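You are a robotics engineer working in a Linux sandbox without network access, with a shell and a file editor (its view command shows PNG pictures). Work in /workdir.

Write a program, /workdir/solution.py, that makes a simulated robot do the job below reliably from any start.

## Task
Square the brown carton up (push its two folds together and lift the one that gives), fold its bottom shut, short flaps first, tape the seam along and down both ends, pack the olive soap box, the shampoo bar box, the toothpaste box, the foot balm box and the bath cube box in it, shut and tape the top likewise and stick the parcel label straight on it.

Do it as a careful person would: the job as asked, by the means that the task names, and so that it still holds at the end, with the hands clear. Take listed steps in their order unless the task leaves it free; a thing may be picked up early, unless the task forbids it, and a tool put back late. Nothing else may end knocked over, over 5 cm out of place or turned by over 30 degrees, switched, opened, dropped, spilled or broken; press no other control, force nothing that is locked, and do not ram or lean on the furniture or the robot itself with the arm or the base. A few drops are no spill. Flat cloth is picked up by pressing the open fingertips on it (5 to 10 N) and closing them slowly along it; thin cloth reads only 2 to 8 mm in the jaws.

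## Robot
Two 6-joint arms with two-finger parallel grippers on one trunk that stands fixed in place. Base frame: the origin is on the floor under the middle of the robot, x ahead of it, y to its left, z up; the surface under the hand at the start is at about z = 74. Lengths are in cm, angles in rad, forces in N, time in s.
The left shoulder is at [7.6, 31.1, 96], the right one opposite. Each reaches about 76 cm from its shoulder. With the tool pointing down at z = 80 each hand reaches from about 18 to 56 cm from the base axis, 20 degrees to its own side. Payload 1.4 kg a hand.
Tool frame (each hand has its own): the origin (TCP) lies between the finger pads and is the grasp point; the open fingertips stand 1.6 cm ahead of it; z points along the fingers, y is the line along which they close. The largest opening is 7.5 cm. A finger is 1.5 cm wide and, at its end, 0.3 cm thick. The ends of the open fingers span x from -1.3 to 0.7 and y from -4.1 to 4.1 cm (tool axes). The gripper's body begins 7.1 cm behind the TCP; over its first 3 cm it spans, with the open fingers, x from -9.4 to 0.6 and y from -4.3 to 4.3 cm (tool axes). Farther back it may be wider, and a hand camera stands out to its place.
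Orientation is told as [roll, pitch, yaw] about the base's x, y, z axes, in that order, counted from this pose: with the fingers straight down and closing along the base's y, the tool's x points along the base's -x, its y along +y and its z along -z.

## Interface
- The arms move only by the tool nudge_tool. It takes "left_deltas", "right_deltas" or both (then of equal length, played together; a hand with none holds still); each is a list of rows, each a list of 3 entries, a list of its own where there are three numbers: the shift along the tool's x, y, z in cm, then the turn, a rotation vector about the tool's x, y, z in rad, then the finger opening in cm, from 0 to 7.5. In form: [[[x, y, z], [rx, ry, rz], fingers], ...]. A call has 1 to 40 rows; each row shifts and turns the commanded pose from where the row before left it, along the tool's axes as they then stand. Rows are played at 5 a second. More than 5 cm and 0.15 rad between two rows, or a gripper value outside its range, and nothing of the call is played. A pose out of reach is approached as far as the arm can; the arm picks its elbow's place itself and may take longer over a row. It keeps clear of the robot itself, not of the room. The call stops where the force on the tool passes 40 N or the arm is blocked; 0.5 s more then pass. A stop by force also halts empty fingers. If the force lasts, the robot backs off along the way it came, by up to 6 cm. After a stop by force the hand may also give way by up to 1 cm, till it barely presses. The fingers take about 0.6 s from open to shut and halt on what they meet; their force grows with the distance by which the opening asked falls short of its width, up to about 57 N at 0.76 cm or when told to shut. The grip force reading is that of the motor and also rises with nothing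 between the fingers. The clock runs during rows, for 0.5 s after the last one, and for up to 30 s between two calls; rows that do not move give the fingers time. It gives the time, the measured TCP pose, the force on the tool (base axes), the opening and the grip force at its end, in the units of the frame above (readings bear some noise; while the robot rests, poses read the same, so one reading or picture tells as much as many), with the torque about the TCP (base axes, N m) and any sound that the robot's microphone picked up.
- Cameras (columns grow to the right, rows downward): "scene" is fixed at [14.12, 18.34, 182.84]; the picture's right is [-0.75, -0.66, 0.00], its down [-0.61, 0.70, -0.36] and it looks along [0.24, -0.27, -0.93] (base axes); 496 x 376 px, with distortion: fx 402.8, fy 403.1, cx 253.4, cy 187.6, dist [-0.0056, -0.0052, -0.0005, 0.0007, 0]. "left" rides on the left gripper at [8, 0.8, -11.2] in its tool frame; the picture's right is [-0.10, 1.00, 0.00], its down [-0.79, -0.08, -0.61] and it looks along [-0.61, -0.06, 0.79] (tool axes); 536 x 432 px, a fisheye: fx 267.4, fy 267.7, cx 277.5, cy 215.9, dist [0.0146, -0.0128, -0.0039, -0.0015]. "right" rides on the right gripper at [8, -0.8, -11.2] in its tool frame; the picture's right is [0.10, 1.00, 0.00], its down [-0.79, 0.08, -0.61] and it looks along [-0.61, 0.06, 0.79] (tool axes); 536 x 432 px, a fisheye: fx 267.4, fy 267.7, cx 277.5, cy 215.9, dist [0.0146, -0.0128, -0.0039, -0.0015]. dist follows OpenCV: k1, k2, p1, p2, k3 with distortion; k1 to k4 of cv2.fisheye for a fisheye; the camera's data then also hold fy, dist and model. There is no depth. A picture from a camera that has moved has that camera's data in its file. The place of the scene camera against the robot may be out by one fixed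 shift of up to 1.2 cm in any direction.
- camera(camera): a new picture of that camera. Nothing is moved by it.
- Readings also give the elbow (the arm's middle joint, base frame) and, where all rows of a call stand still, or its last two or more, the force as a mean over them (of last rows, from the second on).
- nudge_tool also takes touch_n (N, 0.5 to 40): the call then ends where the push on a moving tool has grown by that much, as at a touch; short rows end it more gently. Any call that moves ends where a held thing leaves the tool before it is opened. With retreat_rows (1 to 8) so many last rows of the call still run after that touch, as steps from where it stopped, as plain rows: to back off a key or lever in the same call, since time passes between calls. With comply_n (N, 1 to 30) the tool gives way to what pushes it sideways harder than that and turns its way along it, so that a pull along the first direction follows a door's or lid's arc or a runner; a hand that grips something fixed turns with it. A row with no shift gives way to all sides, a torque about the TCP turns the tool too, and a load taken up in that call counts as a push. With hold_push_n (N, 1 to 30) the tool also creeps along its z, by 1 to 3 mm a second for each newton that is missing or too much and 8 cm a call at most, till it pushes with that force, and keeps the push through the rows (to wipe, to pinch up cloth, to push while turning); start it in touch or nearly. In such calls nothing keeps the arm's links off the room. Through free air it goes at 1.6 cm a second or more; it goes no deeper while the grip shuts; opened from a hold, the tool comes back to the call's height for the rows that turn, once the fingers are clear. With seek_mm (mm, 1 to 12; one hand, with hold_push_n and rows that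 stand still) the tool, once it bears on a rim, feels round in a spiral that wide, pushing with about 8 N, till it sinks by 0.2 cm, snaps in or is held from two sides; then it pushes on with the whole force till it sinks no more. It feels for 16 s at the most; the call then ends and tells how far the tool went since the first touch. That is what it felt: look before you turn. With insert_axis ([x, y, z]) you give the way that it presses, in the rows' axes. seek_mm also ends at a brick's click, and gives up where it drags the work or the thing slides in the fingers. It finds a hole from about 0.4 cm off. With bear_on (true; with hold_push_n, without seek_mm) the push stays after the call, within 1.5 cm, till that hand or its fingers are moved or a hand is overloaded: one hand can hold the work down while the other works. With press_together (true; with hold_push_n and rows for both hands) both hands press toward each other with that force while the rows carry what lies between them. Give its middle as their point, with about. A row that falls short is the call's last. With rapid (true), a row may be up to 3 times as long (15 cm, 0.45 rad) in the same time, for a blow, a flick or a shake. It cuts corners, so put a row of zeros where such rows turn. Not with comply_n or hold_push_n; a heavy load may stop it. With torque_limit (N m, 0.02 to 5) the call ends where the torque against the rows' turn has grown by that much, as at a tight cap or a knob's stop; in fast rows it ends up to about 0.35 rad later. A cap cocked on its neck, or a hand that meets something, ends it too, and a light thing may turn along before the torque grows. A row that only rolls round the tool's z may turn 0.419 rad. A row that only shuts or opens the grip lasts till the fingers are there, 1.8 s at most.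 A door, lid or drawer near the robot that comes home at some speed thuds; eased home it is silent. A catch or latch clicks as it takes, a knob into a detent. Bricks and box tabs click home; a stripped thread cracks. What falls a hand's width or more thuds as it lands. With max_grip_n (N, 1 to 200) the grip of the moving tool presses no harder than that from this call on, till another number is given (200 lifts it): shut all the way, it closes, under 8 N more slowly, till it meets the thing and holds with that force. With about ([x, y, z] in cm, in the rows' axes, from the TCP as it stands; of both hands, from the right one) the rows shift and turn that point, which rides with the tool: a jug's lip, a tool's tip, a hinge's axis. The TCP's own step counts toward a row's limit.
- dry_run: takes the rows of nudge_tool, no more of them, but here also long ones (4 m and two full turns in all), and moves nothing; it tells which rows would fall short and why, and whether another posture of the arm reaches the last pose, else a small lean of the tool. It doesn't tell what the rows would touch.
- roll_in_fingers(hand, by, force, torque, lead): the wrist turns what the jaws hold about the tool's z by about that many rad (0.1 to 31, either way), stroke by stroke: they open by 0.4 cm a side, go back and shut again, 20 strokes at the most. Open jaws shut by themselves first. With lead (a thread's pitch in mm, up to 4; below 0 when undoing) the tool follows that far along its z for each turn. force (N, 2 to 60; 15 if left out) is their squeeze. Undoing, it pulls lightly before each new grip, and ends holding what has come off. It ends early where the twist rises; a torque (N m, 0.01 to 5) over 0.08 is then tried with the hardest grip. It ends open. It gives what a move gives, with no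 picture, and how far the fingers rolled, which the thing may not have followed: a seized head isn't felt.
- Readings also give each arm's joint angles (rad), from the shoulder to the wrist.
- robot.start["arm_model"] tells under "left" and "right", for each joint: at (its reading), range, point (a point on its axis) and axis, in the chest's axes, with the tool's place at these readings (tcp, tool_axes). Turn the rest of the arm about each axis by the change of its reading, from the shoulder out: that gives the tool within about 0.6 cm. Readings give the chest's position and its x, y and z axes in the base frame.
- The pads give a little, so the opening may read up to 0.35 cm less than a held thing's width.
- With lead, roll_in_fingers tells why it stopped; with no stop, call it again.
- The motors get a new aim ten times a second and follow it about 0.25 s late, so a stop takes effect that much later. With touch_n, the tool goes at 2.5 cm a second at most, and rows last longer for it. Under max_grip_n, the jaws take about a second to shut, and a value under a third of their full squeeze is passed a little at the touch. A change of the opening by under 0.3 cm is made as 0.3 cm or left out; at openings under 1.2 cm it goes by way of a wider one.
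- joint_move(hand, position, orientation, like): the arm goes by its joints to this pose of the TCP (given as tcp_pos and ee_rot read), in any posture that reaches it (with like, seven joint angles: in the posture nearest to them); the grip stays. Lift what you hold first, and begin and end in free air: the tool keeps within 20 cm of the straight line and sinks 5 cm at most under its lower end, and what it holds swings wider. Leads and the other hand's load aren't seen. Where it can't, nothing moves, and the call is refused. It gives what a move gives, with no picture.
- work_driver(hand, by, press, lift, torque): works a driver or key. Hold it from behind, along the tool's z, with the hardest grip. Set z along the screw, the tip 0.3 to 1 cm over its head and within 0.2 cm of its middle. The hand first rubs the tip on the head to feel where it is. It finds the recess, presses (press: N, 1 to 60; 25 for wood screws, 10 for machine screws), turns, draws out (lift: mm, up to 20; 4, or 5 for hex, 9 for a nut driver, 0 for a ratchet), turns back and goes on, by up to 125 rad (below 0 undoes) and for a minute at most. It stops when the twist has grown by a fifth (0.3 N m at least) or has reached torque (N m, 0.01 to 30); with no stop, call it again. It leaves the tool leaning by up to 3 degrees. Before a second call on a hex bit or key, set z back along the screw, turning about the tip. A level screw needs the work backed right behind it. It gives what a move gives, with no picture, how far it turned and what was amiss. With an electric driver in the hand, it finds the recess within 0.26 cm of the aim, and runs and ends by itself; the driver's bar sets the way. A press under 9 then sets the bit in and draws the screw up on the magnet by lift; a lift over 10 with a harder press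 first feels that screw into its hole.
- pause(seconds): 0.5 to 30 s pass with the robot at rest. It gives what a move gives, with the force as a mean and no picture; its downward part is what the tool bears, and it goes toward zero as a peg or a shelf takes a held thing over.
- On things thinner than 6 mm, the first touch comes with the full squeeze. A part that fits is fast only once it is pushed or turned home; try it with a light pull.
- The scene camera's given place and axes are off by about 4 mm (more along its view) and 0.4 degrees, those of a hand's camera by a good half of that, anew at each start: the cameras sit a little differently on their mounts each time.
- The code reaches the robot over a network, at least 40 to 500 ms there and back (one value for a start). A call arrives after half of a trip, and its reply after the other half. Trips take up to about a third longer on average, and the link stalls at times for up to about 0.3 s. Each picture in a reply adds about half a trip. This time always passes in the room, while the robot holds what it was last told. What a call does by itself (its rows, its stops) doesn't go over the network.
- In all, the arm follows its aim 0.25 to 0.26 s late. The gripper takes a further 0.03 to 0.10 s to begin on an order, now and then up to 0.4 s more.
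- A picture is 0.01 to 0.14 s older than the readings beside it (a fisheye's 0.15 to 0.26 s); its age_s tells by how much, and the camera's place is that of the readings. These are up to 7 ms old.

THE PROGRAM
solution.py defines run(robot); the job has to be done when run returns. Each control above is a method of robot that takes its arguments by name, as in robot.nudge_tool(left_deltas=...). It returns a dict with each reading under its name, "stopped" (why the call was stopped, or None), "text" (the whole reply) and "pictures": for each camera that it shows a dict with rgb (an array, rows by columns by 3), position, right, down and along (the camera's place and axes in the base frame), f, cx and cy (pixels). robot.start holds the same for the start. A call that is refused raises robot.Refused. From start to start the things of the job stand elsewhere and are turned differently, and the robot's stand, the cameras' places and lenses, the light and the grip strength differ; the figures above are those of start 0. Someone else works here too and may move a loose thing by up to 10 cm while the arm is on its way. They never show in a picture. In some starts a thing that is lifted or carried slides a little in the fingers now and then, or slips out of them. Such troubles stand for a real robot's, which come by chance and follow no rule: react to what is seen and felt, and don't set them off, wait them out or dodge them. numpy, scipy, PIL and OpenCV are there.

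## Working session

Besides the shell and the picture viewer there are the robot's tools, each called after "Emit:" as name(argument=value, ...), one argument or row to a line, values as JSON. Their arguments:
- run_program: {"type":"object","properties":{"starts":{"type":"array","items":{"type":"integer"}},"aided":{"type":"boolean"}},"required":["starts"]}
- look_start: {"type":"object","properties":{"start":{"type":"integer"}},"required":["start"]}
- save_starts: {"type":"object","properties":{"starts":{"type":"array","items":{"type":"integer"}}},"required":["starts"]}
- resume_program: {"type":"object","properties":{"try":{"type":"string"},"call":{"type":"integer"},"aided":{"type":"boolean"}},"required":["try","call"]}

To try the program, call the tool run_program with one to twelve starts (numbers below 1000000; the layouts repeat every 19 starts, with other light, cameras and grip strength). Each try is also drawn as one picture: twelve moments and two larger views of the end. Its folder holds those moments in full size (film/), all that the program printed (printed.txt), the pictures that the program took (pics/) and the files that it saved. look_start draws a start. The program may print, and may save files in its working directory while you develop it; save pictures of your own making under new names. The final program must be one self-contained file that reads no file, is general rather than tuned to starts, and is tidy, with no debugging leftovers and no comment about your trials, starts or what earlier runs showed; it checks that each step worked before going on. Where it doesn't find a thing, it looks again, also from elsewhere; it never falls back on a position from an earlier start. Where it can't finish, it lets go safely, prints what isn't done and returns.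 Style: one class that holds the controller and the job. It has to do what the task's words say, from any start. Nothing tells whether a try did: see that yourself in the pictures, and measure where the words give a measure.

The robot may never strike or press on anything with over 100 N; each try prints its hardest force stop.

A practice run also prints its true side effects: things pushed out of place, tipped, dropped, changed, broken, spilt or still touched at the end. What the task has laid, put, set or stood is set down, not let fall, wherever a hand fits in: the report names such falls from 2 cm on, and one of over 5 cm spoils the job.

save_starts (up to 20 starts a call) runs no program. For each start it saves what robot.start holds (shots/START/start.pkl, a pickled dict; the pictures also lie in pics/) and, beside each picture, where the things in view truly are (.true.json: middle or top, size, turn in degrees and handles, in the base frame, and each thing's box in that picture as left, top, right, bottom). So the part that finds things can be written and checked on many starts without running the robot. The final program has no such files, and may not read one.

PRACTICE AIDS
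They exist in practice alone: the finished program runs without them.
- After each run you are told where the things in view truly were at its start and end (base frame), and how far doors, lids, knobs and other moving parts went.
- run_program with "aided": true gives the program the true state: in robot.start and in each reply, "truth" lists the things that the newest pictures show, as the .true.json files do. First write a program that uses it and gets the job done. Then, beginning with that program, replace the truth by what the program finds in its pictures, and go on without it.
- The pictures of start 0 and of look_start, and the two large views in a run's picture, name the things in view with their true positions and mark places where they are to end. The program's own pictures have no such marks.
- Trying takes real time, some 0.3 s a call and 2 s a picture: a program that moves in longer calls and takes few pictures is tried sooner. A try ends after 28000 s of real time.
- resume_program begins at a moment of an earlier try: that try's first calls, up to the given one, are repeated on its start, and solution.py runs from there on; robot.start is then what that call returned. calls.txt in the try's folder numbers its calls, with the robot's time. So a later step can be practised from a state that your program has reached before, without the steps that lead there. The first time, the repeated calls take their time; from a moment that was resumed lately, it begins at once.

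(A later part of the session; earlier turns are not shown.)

Emit:
run_program(
  starts=[422,423,424,425,426,427,428,429,430,431,432,433],
  aided=false,
)

```text
start 422: the program ran to its end; ended at 1374 s after 534 calls; force stops 0; side effects: none; picture: runs/123_start422/film.png
truly, at the start (base frame, cm): brown carton middle [34.8, -8.5, 74.2], turned -82.0 degrees; olive soap box middle [30.2, 10.1, 75.5], turned 96.0 degrees; brown carton inside top [30.4, -9.2, 82.3], turned -82.0 degrees; shampoo bar box middle [34.7, 20.8, 75.5], turned -177.0 degrees; toothpaste box middle [57.1, 4.9, 75.5], turned -29.0 degrees; foot balm box middle [36.3, 31.1, 75.8], turned 107.0 degrees; bath cube box middle [63.8, 17.7, 75.6], turned -143.0 degrees; parcel label middle [61.6, -34.8, 81.5], turned -91.0 degrees; brown carton left wall middle [34.3, -5.1, 74.8], turned to 2.0 degrees (shut 90.0, open 0.0); brown carton left bottom flap middle [25.7, -6.3, 74.8], turned to 0.0 degrees (shut 90.0, open 0.0); brown carton front bottom flap middle [25.8, -9.9, 74.2], turned to 0.0 degrees (shut 90.0, open 0.0); brown carton back wall middle [37.2, -24.3, 75.1], turned to 178.0 degrees (shut 90.0, open 0.0); brown carton left top flap middle [43.0, -3.8, 74.8], turned to 0.0 degrees (shut 90.0, open 0.0); brown carton back bottom flap middle [28.1, -25.7, 75.1], turned to 0.0 degrees (shut 90.0, open 0.0); brown carton front top flap middle [43.9, -7.2, 74.2], turned to 0.0 degrees (shut 90.0, open 0.0); brown carton back top flap middle [46.2, -23.0, 75.1], turned to 0.0 degrees (shut 90.0, open 0.0)
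truly, at the end (base frame, cm): brown carton middle [44.2, -0.2, 79.2], turned -34.0 degrees; parcel label middle [42.3, -4.5, 84.5], turned -124.0 degrees
truly, parts that move: brown carton left wall turns from 90 (shut) to 0 (open) degrees: 2 at the start, 2 to 134.1 on the way, 88.5 at the end; brown carton left bottom flap turns from 90 (shut) to 0 (open) degrees: 0 at the start, -0.1 to 161.1 on the way, 89.7 at the end; brown carton front bottom flap turns from 90 (shut) to 0 (open) degrees: 0 at the start, -3.8 to 90.7 on the way, 90 at the end; brown carton back wall turns from 90 (shut) to 0 (open) degrees: 178 at the start, 45.9 to 178 on the way, 91.5 at the end; brown carton left top flap turns from 90 (shut) to 0 (open) degrees: 0 at the start, -0.4 to 162.7 on the way, 99 at the end; brown carton back bottom flap turns from 90 (shut) to 0 (open) degrees: 0 at the start, -6.1 to 90.7 on the way, 90 at the end; brown carton front top flap turns from 90 (shut) to 0 (open) degrees: 0 at the start, -0.5 to 90.6 on the way, 90.3 at the end; brown carton back top flap turns from 90 (shut) to 0 (open) degrees: 0 at the start, -5.5 to 90.3 on the way, 90.2 at the end
Trouble: the foot balm box has slipped out of the fingers.
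The carton is packed, taped and labelled.

start 423: the program ran to its end; ended at 1707 s after 542 calls; force stops 0; side effects: none; picture: runs/123_start423/film.png
truly, at the start (base frame, cm): brown carton middle [44.0, -12.0, 74.2], turned -90.0 degrees; olive soap box middle [44.8, 6.3, 75.5], turned -65.0 degrees; brown carton inside top [39.5, -12.0, 82.3], turned -90.0 degrees; shampoo bar box middle [37.7, 28.2, 75.5], turned -122.0 degrees; toothpaste box middle [54.5, 16.3, 75.5], turned 179.0 degrees; foot balm box middle [66.4, 9.1, 75.8], turned 12.0 degrees; bath cube box middle [59.9, 25.6, 75.6], turned 12.0 degrees; parcel label middle [72.4, -41.0, 81.5], turned -62.0 degrees; brown carton back bottom flap middle [34.9, -28.0, 75.1], turned to 0.0 degrees (shut 90.0, open 0.0); blue tape gun middle [47.9, -46.9, 76.9], turned 16.0 degrees; brown carton back wall middle [44.0, -28.0, 75.1], turned to 178.0 degrees (shut 90.0, open 0.0); brown carton back top flap middle [53.1, -28.0, 75.1], turned to 0.0 degrees (shut 90.0, open 0.0); brown carton front bottom flap middle [34.9, -12.0, 74.2], turned to 0.0 degrees (shut 90.0, open 0.0)
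truly, at the end (base frame, cm): brown carton middle [44.0, -0.1, 79.2], turned -34.0 degrees; olive soap box middle [41.7, -3.3, 76.2], turned -32.0 degrees; brown carton inside top [39.5, -6.9, 74.8], turned -34.0 degrees; shampoo bar box middle [47.5, -7.6, 76.2], turned -123.0 degrees; toothpaste box middle [43.4, -4.9, 84.0], turned 165.0 degrees; foot balm box middle [43.9, -13.8, 76.5], turned -37.0 degrees; bath cube box middle [37.4, -8.2, 76.2], turned -35.0 degrees; parcel label middle [72.4, -41.0, 81.5], turned -62.0 degrees
truly, parts that move: brown carton back bottom flap turns from 90 (shut) to 0 (open) degrees: 0 at the start, -5.1 to 90.8 on the way, 90 at the end; brown carton back wall turns from 90 (shut) to 0 (open) degrees: 178 at the start, 45 to 178 on the way, 90.8 at the end; brown carton back top flap turns from 90 (shut) to 0 (open) degrees: 0 at the start, -6.3 to 1.4 on the way, -1.1 at the end; brown carton front bottom flap turns from 90 (shut) to 0 (open) degrees: 0 at the start, -4.8 to 90.8 on the way, 90 at the end; brown carton left bottom flap turns from 90 (shut) to 0 (open) degrees: 0 at the start, -0.3 to 162.1 on the way, 89.7 at the end; brown carton left wall turns from 90 (shut) to 0 (open) degrees: 2 at the start, 2 to 135 on the way, 89.2 at the end; brown carton left top flap turns from 90 (shut) to 0 (open) degrees: 0 at the start, -1.5 to 170 on the way, 104 at the end; brown carton front top flap turns from 90 (shut) to 0 (open) degrees: 0 at the start, -0.2 to 2 on the way, 0.4 at the end
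Trouble: the short flap is not under the fingertips.
Trouble: the short flap is not under the fingertips.
Trouble: the short flap is not under the fingertips.
Trouble: the short flap is not under the fingertips.
Trouble: the short flap is not under the fingertips.
Not done: fold the top shut; tape the top; put the tape gun back; stick the label on.

start 424: the program ran to its end; ended at 1323 s after 550 calls; force stops 0; side effects: none; picture: runs/123_start424/film.png
truly, at the start (base frame, cm): olive soap box middle [32.1, 18.6, 75.5], turned 82.0 degrees; brown carton inside top [43.3, -8.5, 82.3], turned -113.0 degrees; shampoo bar box middle [45.4, 20.6, 75.5], turned -57.0 degrees; toothpaste box middle [60.6, 16.3, 75.5], turned 8.0 degrees; foot balm box middle [68.0, -8.0, 75.8], turned 33.0 degrees; bath cube box middle [45.4, 34.0, 75.6], turned 52.0 degrees; parcel label middle [72.0, -36.4, 81.5], turned -106.0 degrees; brown carton back bottom flap middle [32.8, -21.4, 75.1], turned to 0.0 degrees (shut 90.0, open 0.0); brown carton back wall middle [41.2, -24.9, 75.1], turned to 178.0 degrees (shut 90.0, open 0.0); brown carton front bottom flap middle [39.0, -6.7, 74.2], turned to 0.0 degrees (shut 90.0, open 0.0); brown carton left bottom flap middle [40.7, -3.6, 74.8], turned to 0.0 degrees (shut 90.0, open 0.0); brown carton left wall middle [48.8, -6.9, 74.8], turned to 2.0 degrees (shut 90.0, open 0.0); brown carton back top flap middle [49.7, -28.5, 75.1], turned to 0.0 degrees (shut 90.0, open 0.0); brown carton front top flap middle [55.8, -13.7, 74.2], turned to 0.0 degrees (shut 90.0, open 0.0); brown carton left top flap middle [56.8, -10.3, 74.8], turned to 0.0 degrees (shut 90.0, open 0.0); blue tape gun middle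 [44.6, -49.2, 76.9], turned 7.0 degrees
truly, at the end (base frame, cm): brown carton middle [43.9, 0.2, 79.2], turned -34.0 degrees; parcel label middle [41.6, -4.3, 84.5], turned -123.0 degrees
truly, parts that move: brown carton back bottom flap turns from 90 (shut) to 0 (open) degrees: 0 at the start, -5.7 to 90.7 on the way, 90 at the end; brown carton back wall turns from 90 (shut) to 0 (open) degrees: 178 at the start, 45.8 to 178 on the way, 90.8 at the end; brown carton front bottom flap turns from 90 (shut) to 0 (open) degrees: 0 at the start, -4.5 to 90.7 on the way, 90 at the end; brown carton left bottom flap turns from 90 (shut) to 0 (open) degrees: 0 at the start, -0.4 to 159.8 on the way, 89.7 at the end; brown carton left wall turns from 90 (shut) to 0 (open) degrees: 2 at the start, 2 to 134.2 on the way, 89.2 at the end; brown carton back top flap turns from 90 (shut) to 0 (open) degrees: 0 at the start, -5.8 to 90.3 on the way, 90.2 at the end; brown carton front top flap turns from 90 (shut) to 0 (open) degrees: 0 at the start, -0.1 to 90.6 on the way, 90.3 at the end; brown carton left top flap turns from 90 (shut) to 0 (open) degrees: 0 at the start, -0.8 to 159.3 on the way, 96.8 at the end
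The carton is packed, taped and labelled.

start 425: the program ran to its end; ended at 1360 s after 534 calls; force stops 0; side effects: none; picture: runs/123_start425/film.png
truly, at the start (base frame, cm): brown carton middle [34.0, -2.0, 74.2], turned -90.0 degrees; olive soap box middle [21.1, 14.8, 75.5], turned 146.0 degrees; brown carton inside top [29.5, -2.0, 82.3], turned -90.0 degrees; shampoo bar box middle [34.6, 37.7, 75.5], turned 32.0 degrees; toothpaste box middle [46.9, 18.1, 75.5], turned 171.0 degrees; foot balm box middle [52.9, 4.9, 75.8], turned 54.0 degrees; bath cube box middle [50.2, 37.0, 75.6], turned -21.0 degrees; parcel label middle [56.0, -30.0, 81.5], turned -90.0 degrees; brown carton back wall middle [34.0, -18.0, 75.1], turned to 178.0 degrees (shut 90.0, open 0.0); brown carton back bottom flap middle [24.9, -18.0, 75.1], turned to 0.0 degrees (shut 90.0, open 0.0); brown carton left wall middle [34.0, 1.5, 74.8], turned to 2.0 degrees (shut 90.0, open 0.0); brown carton front bottom flap middle [24.9, -2.0, 74.2], turned to 0.0 degrees (shut 90.0, open 0.0); brown carton left bottom flap middle [25.3, 1.5, 74.8], turned to 0.0 degrees (shut 90.0, open 0.0); brown carton back top flap middle [43.1, -18.0, 75.1], turned to 0.0 degrees (shut 90.0, open 0.0); brown carton front top flap middle [43.1, -2.0, 74.2], turned to 0.0 degrees (shut 90.0, open 0.0); brown carton left top flap middle [42.7, 1.5, 74.8], turned to 0.0 degrees (shut 90.0, open 0.0)
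truly, at the end (base frame, cm): brown carton middle [43.8, 0.0, 79.2], turned -34.0 degrees; parcel label middle [41.2, -4.1, 84.5], turned -123.0 degrees; blue tape gun middle [36.2, -43.5, 76.9], turned 10.0 degrees
truly, parts that move: brown carton back wall turns from 90 (shut) to 0 (open) degrees: 178 at the start, 46.4 to 178 on the way, 90.1 at the end; brown carton back bottom flap turns from 90 (shut) to 0 (open) degrees: 0 at the start, -6.5 to 90.8 on the way, 90 at the end; brown carton left wall turns from 90 (shut) to 0 (open) degrees: 2 at the start, 2 to 133.6 on the way, 89.9 at the end; brown carton front bottom flap turns from 90 (shut) to 0 (open) degrees: 0 at the start, -4.2 to 90.8 on the way, 90 at the end; brown carton left bottom flap turns from 90 (shut) to 0 (open) degrees: 0 at the start, 0 to 160.6 on the way, 89.7 at the end; brown carton back top flap turns from 90 (shut) to 0 (open) degrees: 0 at the start, -6.5 to 90.3 on the way, 90.2 at the end; brown carton front top flap turns from 90 (shut) to 0 (open) degrees: 0 at the start, -0.1 to 90.8 on the way, 90.3 at the end; brown carton left top flap turns from 90 (shut) to 0 (open) degrees: 0 at the start, 0 to 160.6 on the way, 97.6 at the end
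The carton is packed, taped and labelled.

start 426: the program ran to its end; ended at 1433 s after 552 calls; force stops 0; side effects: none; picture: runs/123_start426/film.png
truly, at the start (base frame, cm): brown carton middle [29.3, -10.4, 74.2], turned -76.0 degrees; olive soap box middle [48.3, 12.2, 75.5], turned 81.0 degrees; brown carton inside top [25.0, -11.5, 82.3], turned -76.0 degrees; shampoo bar box middle [36.2, 12.4, 75.5], turned 173.0 degrees; toothpaste box middle [26.3, 24.8, 75.5], turned 5.0 degrees; foot balm box middle [52.6, -15.8, 75.8], turned 30.0 degrees; bath cube box middle [49.3, 26.1, 75.6], turned 54.0 degrees; parcel label middle [64.8, -35.9, 81.5], turned -63.0 degrees; blue tape gun middle [35.3, -45.3, 76.9], turned -2.0 degrees; brown carton left top flap middle [37.0, -4.9, 74.8], turned to 0.0 degrees (shut 90.0, open 0.0); brown carton left wall middle [28.5, -7.0, 74.8], turned to 2.0 degrees (shut 90.0, open 0.0); brown carton front top flap middle [38.2, -8.2, 74.2], turned to 0.0 degrees (shut 90.0, open 0.0); brown carton left bottom flap middle [20.0, -9.1, 74.8], turned to 0.0 degrees (shut 90.0, open 0.0); brown carton right bottom flap middle [25.6, -31.4, 74.5], turned to -0.0 degrees (shut 90.0, open 0.0); brown carton right wall middle [34.0, -29.4, 74.5], turned to 2.0 degrees (shut 90.0, open 0.0); brown carton front bottom flap middle [20.5, -12.6, 74.2], turned to 0.0 degrees (shut 90.0, open 0.0)
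truly, at the end (base frame, cm): brown carton middle [45.2, -0.2, 79.2], turned -35.0 degrees; parcel label middle [42.6, -3.9, 84.5], turned 56.0 degrees; blue tape gun middle [35.3, -44.9, 76.9], turned -2.0 degrees
truly, parts that move: brown carton left top flap turns from 90 (shut) to 0 (open) degrees: 0 at the start, -0.7 to 161.7 on the way, 98.3 at the end; brown carton left wall turns from 90 (shut) to 0 (open) degrees: 2 at the start, 2 to 134.7 on the way, 89.6 at the end; brown carton front top flap turns from 90 (shut) to 0 (open) degrees: 0 at the start, -0.2 to 90.8 on the way, 90.3 at the end; brown carton left bottom flap turns from 90 (shut) to 0 (open) degrees: 0 at the start, -0.6 to 161.3 on the way, 89.7 at the end; brown carton right bottom flap turns from 90 (shut) to 0 (open) degrees: -0 at the start, -0 to 160.1 on the way, 89.7 at the end; brown carton right wall turns from 90 (shut) to 0 (open) degrees: 2 at the start, 2 to 134.7 on the way, 89.6 at the end; brown carton front bottom flap turns from 90 (shut) to 0 (open) degrees: 0 at the start, -4.8 to 90.8 on the way, 90 at the end; brown carton back bottom flap turns from 90 (shut) to 0 (open) degrees: 0 at the start, -4.8 to 90.8 on the way, 90 at the end
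Trouble: the olive soap box is not in the fingers.
The carton is packed, taped and labelled.

start 427: the program ran to its end; ended at 1553 s after 535 calls; force stops 0; side effects: none; picture: runs/123_start427/film.png
truly, at the start (base frame, cm): brown carton middle [43.5, -4.0, 74.2], turned -92.0 degrees; olive soap box middle [64.8, 28.6, 75.5], turned 84.0 degrees; brown carton inside top [39.1, -3.8, 82.3], turned -92.0 degrees; shampoo bar box middle [45.2, 16.5, 75.5], turned 61.0 degrees; toothpaste box middle [48.1, 35.6, 75.5], turned -96.0 degrees; foot balm box middle [54.1, 23.3, 75.8], turned -109.0 degrees; bath cube box middle [32.2, 35.6, 75.6], turned 62.0 degrees; parcel label middle [69.4, -31.8, 81.5], turned -66.0 degrees; brown carton left bottom flap middle [34.9, -0.2, 74.8], turned to 0.0 degrees (shut 90.0, open 0.0); brown carton front bottom flap middle [34.4, -3.7, 74.2], turned to 0.0 degrees (shut 90.0, open 0.0); brown carton back bottom flap middle [33.8, -19.7, 75.1], turned to 0.0 degrees (shut 90.0, open 0.0); brown carton left wall middle [43.7, -0.5, 74.8], turned to 2.0 degrees (shut 90.0, open 0.0); brown carton back wall middle [42.9, -20.0, 75.1], turned to 178.0 degrees (shut 90.0, open 0.0); brown carton left top flap middle [52.4, -0.8, 74.8], turned to 0.0 degrees (shut 90.0, open 0.0); brown carton front top flap middle [52.6, -4.3, 74.2], turned to 0.0 degrees (shut 90.0, open 0.0); brown carton back top flap middle [52.1, -20.3, 75.1], turned to 0.0 degrees (shut 90.0, open 0.0)
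truly, at the end (base frame, cm): brown carton middle [44.4, 0.2, 79.2], turned -33.0 degrees; parcel label middle [41.8, -4.0, 84.5], turned -124.0 degrees
truly, parts that move: brown carton left bottom flap turns from 90 (shut) to 0 (open) degrees: 0 at the start, 0 to 162.3 on the way, 89.7 at the end; brown carton front bottom flap turns from 90 (shut) to 0 (open) degrees: 0 at the start, -4.2 to 90.6 on the way, 90 at the end; brown carton back bottom flap turns from 90 (shut) to 0 (open) degrees: 0 at the start, -5.8 to 90.6 on the way, 90 at the end; brown carton left wall turns from 90 (shut) to 0 (open) degrees: 2 at the start, 2 to 134.3 on the way, 91.4 at the end; brown carton back wall turns from 90 (shut) to 0 (open) degrees: 178 at the start, 45.7 to 178 on the way, 88.6 at the end; brown carton left top flap turns from 90 (shut) to 0 (open) degrees: 0 at the start, -1.5 to 162.7 on the way, 99 at the end; brown carton front top flap turns from 90 (shut) to 0 (open) degrees: 0 at the start, 0 to 91 on the way, 90.2 at the end; brown carton back top flap turns from 90 (shut) to 0 (open) degrees: 0 at the start, -7.7 to 90.3 on the way, 90.2 at the end
The carton is packed, taped and labelled.

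start 428: the program ran to its end; ended at 1476 s after 561 calls; force stops 0; side effects: none; picture: runs/123_start428/film.png
truly, at the start (base frame, cm): brown carton middle [49.0, -12.0, 74.2], turned -90.0 degrees; olive soap box middle [67.0, -5.3, 75.5], turned 80.0 degrees; brown carton inside top [44.5, -12.0, 82.3], turned -90.0 degrees; shampoo bar box middle [41.2, 14.7, 75.5], turned -173.0 degrees; toothpaste box middle [39.0, 27.4, 75.5], turned -172.0 degrees; foot balm box middle [71.0, 13.0, 75.8], turned 151.0 degrees; bath cube box middle [59.7, 20.7, 75.6], turned 161.0 degrees; parcel label middle [71.0, -40.0, 81.5], turned -90.0 degrees; brown carton back bottom flap middle [39.9, -28.0, 75.1], turned to 0.0 degrees (shut 90.0, open 0.0); brown carton front bottom flap middle [39.9, -12.0, 74.2], turned to 0.0 degrees (shut 90.0, open 0.0); brown carton left bottom flap middle [40.3, -8.5, 74.8], turned to 0.0 degrees (shut 90.0, open 0.0); brown carton back wall middle [49.0, -28.0, 75.1], turned to 178.0 degrees (shut 90.0, open 0.0); brown carton left wall middle [49.0, -8.5, 74.8], turned to 2.0 degrees (shut 90.0, open 0.0); brown carton back top flap middle [58.1, -28.0, 75.1], turned to 0.0 degrees (shut 90.0, open 0.0); brown carton front top flap middle [58.1, -12.0, 74.2], turned to 0.0 degrees (shut 90.0, open 0.0); brown carton left top flap middle [57.7, -8.5, 74.8], turned to 0.0 degrees (shut 90.0, open 0.0)
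truly, at the end (base frame, cm): brown carton middle [44.3, -0.6, 79.2], turned -34.0 degrees; parcel label middle [41.7, -4.1, 84.5], turned -124.0 degrees
truly, parts that move: brown carton back bottom flap turns from 90 (shut) to 0 (open) degrees: 0 at the start, -5.7 to 90.9 on the way, 90 at the end; brown carton front bottom flap turns from 90 (shut) to 0 (open) degrees: 0 at the start, -3.9 to 90.9 on the way, 90 at the end; brown carton left bottom flap turns from 90 (shut) to 0 (open) degrees: 0 at the start, 0 to 161.6 on the way, 89.7 at the end; brown carton back wall turns from 90 (shut) to 0 (open) degrees: 178 at the start, 46.6 to 178 on the way, 89.9 at the end; brown carton left wall turns from 90 (shut) to 0 (open) degrees: 2 at the start, 2 to 133.4 on the way, 90.1 at the end; brown carton back top flap turns from 90 (shut) to 0 (open) degrees: 0 at the start, -6.4 to 90.3 on the way, 90.2 at the end; brown carton front top flap turns from 90 (shut) to 0 (open) degrees: 0 at the start, -0.1 to 90.8 on the way, 90.3 at the end; brown carton left top flap turns from 90 (shut) to 0 (open) degrees: 0 at the start, -1.1 to 161.1 on the way, 97.9 at the end
The carton is packed, taped and labelled.

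start 429: the program ran to its end; ended at 1502 s after 558 calls; force stops 0; side effects: none; picture: runs/123_start429/film.png
truly, at the start (base frame, cm): olive soap box middle [27.0, 38.0, 75.5], turned -171.0 degrees; brown carton inside top [38.0, 2.5, 82.3], turned -108.0 degrees; shampoo bar box middle [37.7, 25.4, 75.5], turned 52.0 degrees; toothpaste box middle [54.0, 18.7, 75.5], turned -9.0 degrees; foot balm box middle [49.4, 43.7, 75.8], turned 39.0 degrees; bath cube box middle [57.4, 31.6, 75.6], turned 100.0 degrees; parcel label middle [66.1, -27.1, 81.5], turned -95.0 degrees; brown carton back bottom flap middle [28.6, -11.2, 75.1], turned to 0.0 degrees (shut 90.0, open 0.0); brown carton front bottom flap middle [33.5, 4.0, 74.2], turned to 0.0 degrees (shut 90.0, open 0.0); brown carton left bottom flap middle [35.0, 7.2, 74.8], turned to 0.0 degrees (shut 90.0, open 0.0); brown carton back wall middle [37.3, -14.1, 75.1], turned to 178.0 degrees (shut 90.0, open 0.0); brown carton left wall middle [43.3, 4.5, 74.8], turned to 2.0 degrees (shut 90.0, open 0.0); brown carton back top flap middle [46.0, -16.9, 75.1], turned to 0.0 degrees (shut 90.0, open 0.0); brown carton front top flap middle [50.9, -1.7, 74.2], turned to 0.0 degrees (shut 90.0, open 0.0); brown carton left top flap middle [51.6, 1.8, 74.8], turned to 0.0 degrees (shut 90.0, open 0.0); blue tape gun middle [43.3, -39.1, 76.9], turned 17.0 degrees
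truly, at the end (base frame, cm): brown carton middle [43.8, -0.4, 79.2], turned -34.0 degrees; parcel label middle [41.4, -5.0, 84.5], turned -124.0 degrees
truly, parts that move: brown carton back bottom flap turns from 90 (shut) to 0 (open) degrees: 0 at the start, -4.9 to 90.8 on the way, 90 at the end; brown carton front bottom flap turns from 90 (shut) to 0 (open) degrees: 0 at the start, -3.1 to 90.8 on the way, 90 at the end; brown carton left bottom flap turns from 90 (shut) to 0 (open) degrees: 0 at the start, 0 to 159.6 on the way, 89.7 at the end; brown carton back wall turns from 90 (shut) to 0 (open) degrees: 178 at the start, 47.3 to 178 on the way, 90.8 at the end; brown carton left wall turns from 90 (shut) to 0 (open) degrees: 2 at the start, 2 to 132.7 on the way, 89.2 at the end; brown carton back top flap turns from 90 (shut) to 0 (open) degrees: 0 at the start, -7.3 to 90.3 on the way, 90.2 at the end; brown carton front top flap turns from 90 (shut) to 0 (open) degrees: 0 at the start, -0.5 to 90.7 on the way, 90.3 at the end; brown carton left top flap turns from 90 (shut) to 0 (open) degrees: 0 at the start, -0.6 to 162.5 on the way, 98.8 at the end
Trouble: the gun has slipped out of the fingers.
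Trouble: the shampoo bar box has slipped out of the fingers.
Trouble: the olive soap box has slipped out of the fingers.
The carton is packed, taped and labelled.

start 430: the program ran to its end; ended at 1240 s after 526 calls; force stops 0; side effects: none; picture: runs/123_start430/film.png
truly, at the start (base frame, cm): brown carton middle [33.3, -0.6, 74.2], turned -58.0 degrees; olive soap box middle [27.9, 21.5, 75.5], turned 109.0 degrees; brown carton inside top [29.5, -3.0, 82.3], turned -58.0 degrees; shampoo bar box middle [32.4, 40.9, 75.5], turned -169.0 degrees; toothpaste box middle [37.7, 27.0, 75.5], turned 115.0 degrees; foot balm box middle [58.9, 0.1, 75.8], turned 45.0 degrees; bath cube box middle [54.2, 15.2, 75.6], turned 93.0 degrees; parcel label middle [59.0, -32.8, 81.5], turned -87.0 degrees; brown carton front bottom flap middle [25.5, -5.4, 74.2], turned to 0.0 degrees (shut 90.0, open 0.0); brown carton left wall middle [31.4, 2.4, 74.8], turned to 2.0 degrees (shut 90.0, open 0.0); brown carton left bottom flap middle [24.0, -2.2, 74.8], turned to 0.0 degrees (shut 90.0, open 0.0); brown carton back wall middle [41.6, -14.3, 75.1], turned to 178.0 degrees (shut 90.0, open 0.0); brown carton back bottom flap middle [33.9, -19.0, 75.1], turned to 0.0 degrees (shut 90.0, open 0.0); brown carton front top flap middle [41.1, 4.1, 74.2], turned to 0.0 degrees (shut 90.0, open 0.0); brown carton left top flap middle [38.9, 6.9, 74.8], turned to 0.0 degrees (shut 90.0, open 0.0); brown carton back top flap middle [49.4, -9.5, 75.1], turned to 0.0 degrees (shut 90.0, open 0.0)
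truly, at the end (base frame, cm): brown carton middle [44.8, 0.1, 79.2], turned -33.0 degrees; parcel label middle [43.1, -3.9, 84.5], turned -123.0 degrees; blue tape gun middle [34.9, -43.3, 76.9], turned 13.0 degrees
truly, parts that move: brown carton front bottom flap turns from 90 (shut) to 0 (open) degrees: 0 at the start, -3.9 to 90.6 on the way, 90 at the end; brown carton left wall turns from 90 (shut) to 0 (open) degrees: 2 at the start, 2 to 134.1 on the way, 90.9 at the end; brown carton left bottom flap turns from 90 (shut) to 0 (open) degrees: 0 at the start, -0.1 to 162.3 on the way, 89.7 at the end; brown carton back wall turns from 90 (shut) to 0 (open) degrees: 178 at the start, 45.9 to 178 on the way, 89.1 at the end; brown carton back bottom flap turns from 90 (shut) to 0 (open) degrees: 0 at the start, -5.9 to 90.7 on the way, 90 at the end; brown carton front top flap turns from 90 (shut) to 0 (open) degrees: 0 at the start, -0.2 to 91.2 on the way, 90.3 at the end; brown carton left top flap turns from 90 (shut) to 0 (open) degrees: 0 at the start, -1.5 to 161 on the way, 97.9 at the end; brown carton back top flap turns from 90 (shut) to 0 (open) degrees: 0 at the start, -6.5 to 90.3 on the way, 90.2 at the end
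Trouble: the bath cube box has slipped out of the fingers.
The carton is packed, taped and labelled.

start 431: the program ran to its end; ended at 1504 s after 558 calls; force stops 0; side effects: none; picture: runs/123_start431/film.png
truly, at the start (base frame, cm): brown carton middle [44.2, -6.5, 74.2], turned -82.0 degrees; olive soap box middle [48.7, 33.0, 75.5], turned -101.0 degrees; brown carton inside top [39.8, -7.1, 82.3], turned -82.0 degrees; shampoo bar box middle [38.2, 35.6, 75.5], turned -175.0 degrees; toothpaste box middle [44.3, 16.3, 75.5], turned 161.0 degrees; foot balm box middle [66.6, -17.0, 75.8], turned 125.0 degrees; bath cube box middle [66.2, 1.9, 75.6], turned -72.0 degrees; parcel label middle [68.5, -32.9, 81.5], turned -111.0 degrees; brown carton front bottom flap middle [35.2, -7.8, 74.2], turned to 0.0 degrees (shut 90.0, open 0.0); brown carton back bottom flap middle [37.6, -23.6, 75.1], turned to 0.0 degrees (shut 90.0, open 0.0); brown carton left bottom flap middle [35.1, -4.3, 74.8], turned to 0.0 degrees (shut 90.0, open 0.0); brown carton back wall middle [46.6, -22.3, 75.1], turned to 178.0 degrees (shut 90.0, open 0.0); brown carton left wall middle [43.7, -3.0, 74.8], turned to 2.0 degrees (shut 90.0, open 0.0); brown carton left top flap middle [52.4, -1.7, 74.8], turned to 0.0 degrees (shut 90.0, open 0.0); brown carton front top flap middle [53.3, -5.1, 74.2], turned to 0.0 degrees (shut 90.0, open 0.0); brown carton back top flap middle [55.6, -20.9, 75.1], turned to 0.0 degrees (shut 90.0, open 0.0)
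truly, at the end (base frame, cm): brown carton middle [44.2, -0.1, 79.2], turned -34.0 degrees; parcel label middle [42.4, -4.6, 84.5], turned -124.0 degrees
truly, parts that move: brown carton front bottom flap turns from 90 (shut) to 0 (open) degrees: 0 at the start, -4.9 to 90.5 on the way, 90 at the end; brown carton back bottom flap turns from 90 (shut) to 0 (open) degrees: 0 at the start, -7 to 90.5 on the way, 90 at the end; brown carton left bottom flap turns from 90 (shut) to 0 (open) degrees: 0 at the start, -0.8 to 160.8 on the way, 89.7 at the end; brown carton back wall turns from 90 (shut) to 0 (open) degrees: 178 at the start, 47.2 to 178 on the way, 92.4 at the end; brown carton left wall turns from 90 (shut) to 0 (open) degrees: 2 at the start, 2 to 132.8 on the way, 87.6 at the end; brown carton left top flap turns from 90 (shut) to 0 (open) degrees: 0 at the start, -1 to 162 on the way, 98.5 at the end; brown carton front top flap turns from 90 (shut) to 0 (open) degrees: 0 at the start, -0.3 to 90.5 on the way, 90.3 at the end; brown carton back top flap turns from 90 (shut) to 0 (open) degrees: 0 at the start, -6.5 to 90.3 on the way, 90.2 at the end
The carton is packed, taped and labelled.

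start 432: the program ran to its end; ended at 1515 s after 572 calls; force stops 1, the hardest at 40 N; side effects: none; picture: runs/123_start432/film.png
truly, at the start (base frame, cm): brown carton middle [28.6, -7.9, 74.2], turned -62.0 degrees; olive soap box middle [51.8, 2.5, 75.5], turned 100.0 degrees; brown carton inside top [24.6, -10.0, 82.3], turned -62.0 degrees; shampoo bar box middle [23.8, 9.3, 75.5], turned 96.0 degrees; toothpaste box middle [31.4, 21.0, 75.5], turned 179.0 degrees; foot balm box middle [55.9, -17.0, 75.8], turned 84.0 degrees; bath cube box middle [48.5, 13.4, 75.6], turned -47.0 degrees; parcel label middle [62.7, -35.2, 81.5], turned -93.0 degrees; brown carton back bottom flap middle [27.9, -26.3, 75.1], turned to 0.0 degrees (shut 90.0, open 0.0); brown carton back wall middle [36.0, -22.1, 75.1], turned to 178.0 degrees (shut 90.0, open 0.0); brown carton front bottom flap middle [20.5, -12.2, 74.2], turned to 0.0 degrees (shut 90.0, open 0.0); brown carton left bottom flap middle [19.2, -8.9, 74.8], turned to 0.0 degrees (shut 90.0, open 0.0); brown carton left wall middle [26.9, -4.8, 74.8], turned to 2.0 degrees (shut 90.0, open 0.0); brown carton back top flap middle [44.1, -17.8, 75.1], turned to 0.0 degrees (shut 90.0, open 0.0); brown carton front top flap middle [36.7, -3.7, 74.2], turned to 0.0 degrees (shut 90.0, open 0.0); brown carton left top flap middle [34.7, -0.8, 74.8], turned to 0.0 degrees (shut 90.0, open 0.0)
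truly, at the end (base frame, cm): brown carton middle [44.2, -0.6, 79.2], turned -34.0 degrees; bath cube box middle [57.3, 41.0, 75.6], turned 36.0 degrees; parcel label middle [41.8, -4.9, 84.5], turned -123.0 degrees; blue tape gun middle [41.2, -47.4, 76.9], turned -1.0 degrees
truly, parts that move: brown carton back bottom flap turns from 90 (shut) to 0 (open) degrees: 0 at the start, -4.8 to 90.7 on the way, 90 at the end; brown carton back wall turns from 90 (shut) to 0 (open) degrees: 178 at the start, 46.1 to 178 on the way, 90.2 at the end; brown carton front bottom flap turns from 90 (shut) to 0 (open) degrees: 0 at the start, -8.6 to 90.7 on the way, 90 at the end; brown carton left bottom flap turns from 90 (shut) to 0 (open) degrees: 0 at the start, -0.3 to 159 on the way, 89.7 at the end; brown carton left wall turns from 90 (shut) to 0 (open) degrees: 2 at the start, 2 to 133.9 on the way, 89.8 at the end; brown carton back top flap turns from 90 (shut) to 0 (open) degrees: 0 at the start, -6.8 to 90.3 on the way, 90.2 at the end; brown carton front top flap turns from 90 (shut) to 0 (open) degrees: 0 at the start, -0.5 to 90.3 on the way, 90.3 at the end; brown carton left top flap turns from 90 (shut) to 0 (open) degrees: 0 at the start, -0.8 to 160.5 on the way, 97.5 at the end
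Trouble: the gun has slipped out of the fingers.
The carton is packed, taped and labelled.

start 433: the program ran to its end; ended at 1661 s after 636 calls; force stops 0; side effects: none; picture: runs/123_start433/film.png
truly, at the start (base frame, cm): brown carton middle [24.6, -18.1, 74.2], turned -129.0 degrees; olive soap box middle [62.6, -17.4, 75.5], turned -175.0 degrees; brown carton inside top [21.1, -15.3, 82.3], turned -129.0 degrees; shampoo bar box middle [39.0, 9.3, 75.5], turned 115.0 degrees; toothpaste box middle [49.9, 3.3, 75.5], turned -65.0 degrees; foot balm box middle [69.1, -4.3, 75.8], turned -19.0 degrees; bath cube box middle [42.8, -8.5, 75.6], turned 92.0 degrees; parcel label middle [28.3, -47.1, 81.5], turned -149.0 degrees; brown carton back top flap middle [21.7, -36.2, 75.1], turned to 0.0 degrees (shut 90.0, open 0.0); brown carton front top flap middle [31.7, -23.8, 74.2], turned to 0.0 degrees (shut 90.0, open 0.0); brown carton left top flap middle [33.6, -20.8, 74.8], turned to 0.0 degrees (shut 90.0, open 0.0); brown carton back wall middle [14.6, -30.5, 75.1], turned to 178.0 degrees (shut 90.0, open 0.0); brown carton left wall middle [26.8, -15.3, 74.8], turned to 2.0 degrees (shut 90.0, open 0.0); label feeder middle [29.7, -49.4, 77.7], turned -149.0 degrees; brown carton back bottom flap middle [7.5, -24.8, 75.1], turned to 0.0 degrees (shut 90.0, open 0.0); brown carton front bottom flap middle [17.5, -12.3, 74.2], turned to 0.0 degrees (shut 90.0, open 0.0)
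truly, at the end (base frame, cm): brown carton middle [41.2, 1.1, 79.2], turned -8.0 degrees; parcel label middle [39.6, -10.4, 84.5], turned -97.0 degrees; blue tape gun middle [5.4, -55.9, 76.9], turned -59.0 degrees; label feeder middle [29.7, -49.4, 77.7], turned -149.0 degrees
truly, parts that move: brown carton back top flap turns from 90 (shut) to 0 (open) degrees: 0 at the start, -6.2 to 90.4 on the way, 90.3 at the end; brown carton front top flap turns from 90 (shut) to 0 (open) degrees: 0 at the start, -0.8 to 91.1 on the way, 90.3 at the end; brown carton left top flap turns from 90 (shut) to 0 (open) degrees: 0 at the start, -1.5 to 161.1 on the way, 97.9 at the end; brown carton back wall turns from 90 (shut) to 0 (open) degrees: 178 at the start, 47.2 to 178 on the way, 89.9 at the end; brown carton left wall turns from 90 (shut) to 0 (open) degrees: 2 at the start, 2 to 132.8 on the way, 90.1 at the end; brown carton back bottom flap turns from 90 (shut) to 0 (open) degrees: 0 at the start, -5.1 to 90.8 on the way, 90 at the end; brown carton front bottom flap turns from 90 (shut) to 0 (open) degrees: 0 at the start, -4.1 to 90.8 on the way, 90.1 at the end; brown carton left bottom flap turns from 90 (shut) to 0 (open) degrees: 0 at the start, -0.3 to 160.4 on the way, 89.8 at the end
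Trouble: a move fell short: right hand out of reach, approached as far as the arm can: row 31 (row 31: the arm would meet the robot's body; short by 0.5 cm and 0.017 rad).
The carton is packed, taped and labelled.
```

```bash
cd /workdir; for s in 423 432; do ls runs/123_start$s/pics | grep png | tr '\n' ' ' | sed 's/.png//g' | cut -c1-2500; echo; done; cat w/seep.py; cat src/d_see.py | grep -v '#dbg' | sed -n 1,140p
```

```text
000_left 000_right 000_scene 001_scene 003_scene 006_left 009_left 012_left 015_left 018_left 021_left 024_left 027_left 030_left 032_left 035_left 039_right 043_right 045_right 048_right 051_right 053_right 056_right 058_right 061_right 063_right 066_right 068_scene 071_right 086_left 096_left 107_scene 109_scene 115_scene 117_scene 122_scene 123_scene 125_scene 140_scene 142_scene 153_scene 155_scene 165_scene 167_scene 173_scene 175_scene 182_scene 184_scene 201_scene 202_scene 204_right 212_scene 216_left 265_scene 267_left 270_right 273_scene 282_scene 284_scene 294_scene 295_scene 297_left 299_left 304_scene 313_scene 315_left 317_scene 319_left 321_left 326_scene 335_scene 337_left 339_scene 341_left 343_left 348_scene 357_scene 359_left 361_scene 363_left 365_left 370_scene 379_scene 381_left 383_scene 385_left 387_left 392_scene 401_scene 403_left 406_scene 413_scene 415_scene 420_scene 422_scene 429_scene 431_scene 436_scene 438_scene 445_scene 447_scene 452_scene 454_scene 461_scene 463_scene 468_scene 470_scene 477_scene 479_scene 484_scene 486_scene 493_scene 495_scene 500_scene 502_scene 509_scene 511_scene 516_scene 518_scene 525_scene 527_scene 532_scene 534_scene 541_scene 543_scene 548_scene 550_scene 557_scene 559_scene 564_scene 566_right 578_scene 

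000_left 000_right 000_scene 001_scene 003_scene 006_left 008_left 011_left 013_left 016_left 018_left 021_left 023_left 026_left 028_left 031_left 035_right 038_right 040_right 043_right 045_right 048_right 050_right 053_right 055_right 058_right 060_right 063_scene 066_right 081_left 092_left 103_left 115_right 127_left 137_scene 139_scene 144_scene 145_scene 147_scene 159_scene 161_scene 172_scene 174_scene 184_scene 186_scene 192_scene 194_scene 201_scene 203_scene 219_scene 220_scene 222_right 232_scene 233_scene 235_right 242_scene 246_left 294_scene 296_left 299_right 302_scene 311_scene 313_scene 323_scene 324_scene 326_left 328_left 333_scene 342_scene 344_left 346_scene 348_left 350_left 355_scene 364_scene 366_left 368_scene 370_left 372_left 377_scene 386_scene 388_left 390_scene 392_left 394_left 404_scene 406_left 408_scene 410_left 412_left 423_left 428_scene 437_scene 439_left 442_scene 449_scene 451_scene 456_scene 458_scene 465_scene 467_scene 500_scene 501_scene 503_right 510_scene 514_left 561_scene 563_left 566_right 568_scene 570_right 582_scene 583_scene 584_scene 586_right 588_right 594_scene 599_scene 601_scene 605_scene 606_scene 

"""seep.py cols scale run:picnumber[:x0,y0,x1,y1] ... (numbers as in the pics folder)"""
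from vis import *
import glob
ims=[]; run=None
for a in sys.argv[3:]:
    p=a.split(':')
    if '_' in p[0]: run=p.pop(0).replace('_','_start')
    im=cv2.imread(glob.glob(f'/workdir/runs/{run}/pics/{int(p[0]):03d}_*.png')[0])
    if len(p)>1: c=[int(v) for v in p[1].split(',')]; im=im[c[1]:c[3],c[0]:c[2]]
    sc=float(sys.argv[2]); im=cv2.resize(im,None,fx=sc,fy=sc,interpolation=cv2.INTER_CUBIC if sc>1 else cv2.INTER_AREA)
    cv2.putText(im,run[-3:]+':'+p[0],(3,14),0,0.5,(0,255,255),1); ims.append(im)
sheet(ims,int(sys.argv[1]))

    # ---------------------------------------------------------------- seeing

    def look(self, camera):
        """A new picture, with the camera where it is known to be."""
        picture = self.robot.camera(camera=camera)["pictures"][camera]
        balls = []
        for hand in SIDE:
            tool = self.tool_balls(hand, self.opening(hand))
            centres, radii = arm_balls(self.arms[hand], self.read_joints(hand),
                                       tool[tool[:, 0] < 1] if hand == camera else tool)
            balls.append(np.column_stack([centres, radii + (0.25 if hand == camera else 1.5)]))
        view = developed(picture, np.vstack(balls))
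        if camera == "scene":
            return view._replace(position=view.position - self.scene_shift)
        (read_p, read_R), (p, R) = chain(AS_READ[camera], self.read_joints(camera))[2:], self.pose(camera)
        return view._replace(position=p + R @ ((view.position - read_p) @ read_R + self.arms[camera].eye),
                             R=R @ read_R.T @ view.R)

    def screens(self, *but):
        """What may hide a thing or be taken for it."""
        but += CARTON if "flat" in but or "label" in but else ()
        names = ("feeder", "leaflet", "gun", "toothpaste box", "walls", "short flaps", "long flaps")
        return [PLATE] + [block for name in names if name not in but for block in self.blocks.get(name, ())]

    def screens_for(self, name, view):
        """What may hide a thing in a picture: from a hand's low view, also the boxes that lie before a box."""
        screens = self.screens(name)
        if view.lens[3] and name in BOXES and name in self.blocks:
            far = {each: np.linalg.norm(self.blocks[each][0].centre - view.position) for each in BOXES if each in self.blocks}
            screens += [self.blocks[each][0] for each in far if far[each] < far[name] and each not in self.packed]
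        return screens

    def set_pose(self, name, pose):
        self.poses[name] = np.array(pose, float)
        if name == "flat":
            u = heading(pose[2])
            self.note(on_table(Tube(np.array([*pose[:2], 0.0]), np.column_stack([u, UP, np.cross(u, UP)]), 2.0, False,
                                    (0, 0, 0, 0))))
        else:
            self.blocks[name] = moved(bulk_of(name, self.sizes.get(name)), *pose)

    def refine(self, name, view, pose, wide=1.0, size=None, turn=5.0):
        """Fits a thing's edges to a picture, from this pose on. Tells whether they lie on edges there."""
        size = self.sizes.get(name) if size is None else size
        parts = [("white", [SHEET])] if name == "leaflet" else looks_of(name, size)
        colours, blocks = zip(*((colour, block) for colour, blocks in parts for block in blocks))
        screens = self.screens_for(name, view)
        values, rise = [*pose, 0.0], 0.6 if view.lens[3] else 0.01
        for spread in ((0.5 * wide, 0.5 * wide, turn, rise), (0.25 * wide, 0.25 * wide, 0.6 * turn, rise / 2)):
            fit = fit_edges(lambda v: (view, moved(blocks, *v)), colours, values, spread, screens, rounds=3)
            values, pose, support = fit.values, fit.values[:3], fit.support
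        if abs(values[3]) > 1.0:
            top = moved(blocks, *values)[-1].centre
            pose[:2] += (onto(view, top, top[2] - 0.8 * values[3]) - top)[:2]
        shown = min(in_sight(view, outline(moved(blocks, *pose)), [PLATE]).mean() for _, blocks in parts)
        on_robot = block_distance(BODY[0], np.array([*pose[:2], TABLE + 6])) < -3
        if support < {"leaflet": 0.4, "feeder": 0.5, "gun": 0.5 if size else 0.65}.get(name, 0.65) or shown < 0.25 or on_robot:
            return False
        if name in self.poses and name not in ("gun", "feeder"):
            period = 90 if size and size[0] < size[1] + 0.5 else 180
            pose[2] = self.poses[name][2] + wrapped(pose[2] - self.poses[name][2], period)
        self.sizes[name] = size
        self.set_pose(name, pose)
        return True

    def find(self, name, view, near=None, reach=16):
        """Looks for a thing on the table in a picture, all over or near a place. Tells whether it is there."""
        screens, found = self.screens_for(name, view), []
        yaws = {"gun": range(-120, 240 if self.tries else 91, 10), "feeder": range(-90, 91, 10), "leaflet": range(-70, 71, 5),
                "flat": range(-175, 0, 5)}.get(name, range(0, 180, 10))
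        askew = {"leaflet": 22, "feeder": 75}.get(name, 180)
        middle, reach = ((45, -10), 64) if near is None else (near, reach)
        for k, size in enumerate(stances(name)[:4 if self.tries else 1]):
            parts = looks_of(name, size)
            score, *pose = search(view, parts, np.array(middle, float), reach, yaws, screens, askew)
            if np.hypot(*np.subtract(pose[:2], middle)) > 2:
                score, *pose = search(view, parts, np.array(pose[:2]), 5, yaws, screens, askew)
            if name in self.poses:
                unturned = search(view, parts, np.array(pose[:2]), 5, [self.poses[name][2]], screens, askew)
                score, *pose = unturned if unturned[0] > score - 0.04 else (score, *pose)
            found.append((score - 0.04 * (k > 0), pose, size))
            if name == "gun" and not k and (score > 0.55 or near is not None and not view.lens[3]):
                break
        least = {"leaflet": 0.15, "gun": 0.4}.get(name, 0.42 if name in BOXES and not view.lens[3] else 0.28)
        return any(score > least + 0.15 * (size == 0) and self.refine(name, view, pose, 4.0 if name == "leaflet" else 1.0, size)
                   for score, pose, size in sorted(found, reverse=True))

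    def confirm(self, name, camera, turn=5.0):
        """Takes a last look at a thing before the hand goes for it."""
        before, view = self.poses[name], self.look(camera)
        doubtful = self.tries and self.sizes.get(name)
        if not (doubtful and self.find(name, view, before[:2], 12) or self.refine(name, view, before, 1.6, None, turn)
                or self.find(name, view, before[:2], 12) or doubtful and self.tries > 1):
            raise Trouble(f"the {name} is not where it was")
        if np.linalg.norm((self.poses[name] - before) * [1, 1, 0.1]) > 4:
            raise Trouble(f"the {name} has been moved")

    def locate(self, name, view=None):
        """Finds a thing with the scene camera, or else with the hands' cameras."""
        if view is None:
            self.park()
            view = self.look("scene")
        seen = name in self.poses and self.find(name, view, self.poses[name][:2], 12) or self.find(name, view)
        if seen and not (name == "gun" and self.sizes[name]):
            return
        spots = [(38, -55), (55, -48), (20, -55), (56, -68), (30, -72), (60, -30), (42, -10), (24, 5), (62, 0), (28, 28),
                 (55, 25), (42, 45)]
        likely = self.poses.get(name, (42, 25) if name in BOXES else (44, -48))[:2]
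        for spot in sorted([likely, *spots], key=lambda spot: np.hypot(*np.subtract(spot, likely))):
            hand = "left" if spot[1] > 0 else "right"
            if self.look_at(hand, np.array([*spot, TABLE]), 34) and self.find(name, self.look(hand), spot, 22) or seen:
                return
        raise Trouble(f"the {name} is not to be seen")

    def look_at(self, hand, target, far, like=(180, 10, 0), face=UP, slant=60):
        """Brings a hand's camera to look at a point on a face of something, at no more than that slant and in a posture
        like the given one. Tells whether there is a way to."""
        sight = heading(25 if face[2] else 39) @ [[0, 0, 1], [-1, 0, 0], [0, 0, 0]]

        def axes(*posture):
            return tilted(*posture, unit((target - SHOULDERS[hand]) * [1, 1, 0]))

        def plan(_, *posture):
            return [fingertip(target - far * axes(*posture) @ sight, axes(*posture), 7.5, None, CAMERA)]

        options = choices(graded(range(0, 360, 30), like[0], 100), graded(range(-30, 61, 15), like[1], 60),
                          graded(range(-50, 51, 25), like[2], 80))
        options = [(cost, posture) for cost, posture in options if -axes(*posture) @ sight @ face > heading(slant)[0]]
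        found = self.ranked(hand, plan, options, need=2.0, enough=4.0)
        if found:
            self.travel(**{hand: found[0][2][0]}, rest=2)
        return bool(found)

    def choose_parking(self):
        """Chooses for each arm the posture at rest in which it hides least of the table from the scene camera."""
        view = self.look("scene")
        grid = np.array([(x, y, TABLE + 5) for x in range(20, 75, 5) for y in range(-60, 46, 5)])

        def worth(hand, q):
```

View /workdir/runs/123_start432/film.png

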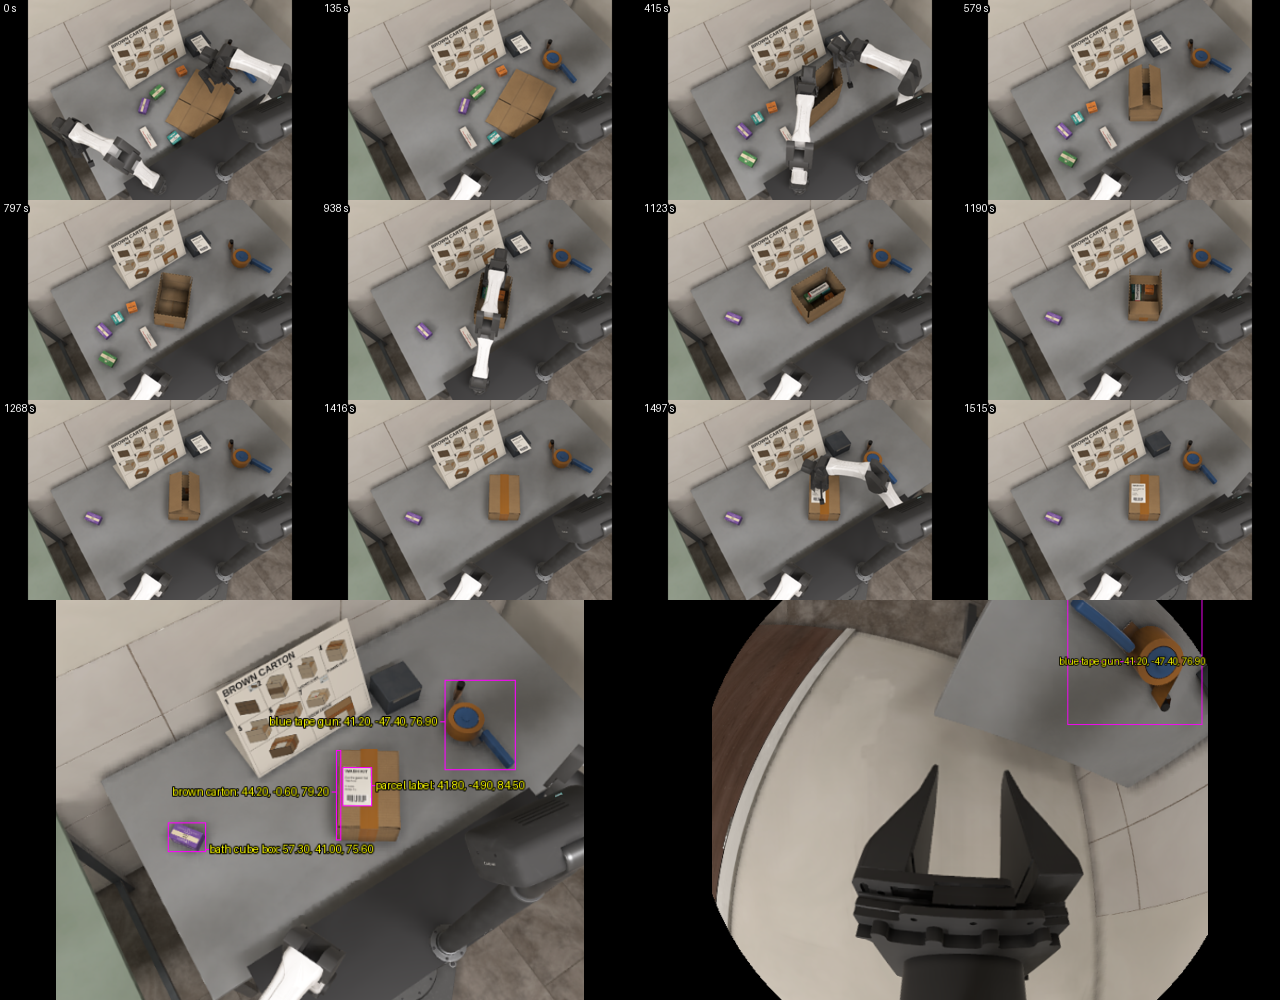

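```bash
cd /workdir; w/py seep.py 3 0.8 123_432:390 392 394 404 406 408; sed -n 388,412p runs/123_start432/calls.txt | tr '\n' ';'
```

```text
388 1047.2 s nudge_tool;389 1048.1 s nudge_tool;390 1052.8 s nudge_tool;391 1053.0 s camera;392 1055.1 s nudge_tool;393 1060.2 s nudge_tool;394 1061.8 s nudge_tool;395 1066.2 s nudge_tool;396 1066.3 s camera;397 1067.8 s nudge_tool;398 1068.9 s nudge_tool;399 1070.0 s nudge_tool;400 1071.1 s nudge_tool;401 1072.2 s nudge_tool;402 1073.7 s nudge_tool;403 1076.0 s nudge_tool;404 1083.2 s nudge_tool;405 1083.4 s camera;406 1090.2 s nudge_tool;407 1090.5 s camera;408 1096.8 s nudge_tool;409 1105.1 s nudge_tool;410 1105.3 s camera;411 1106.8 s nudge_tool;412 1109.8 s nudge_tool;
```

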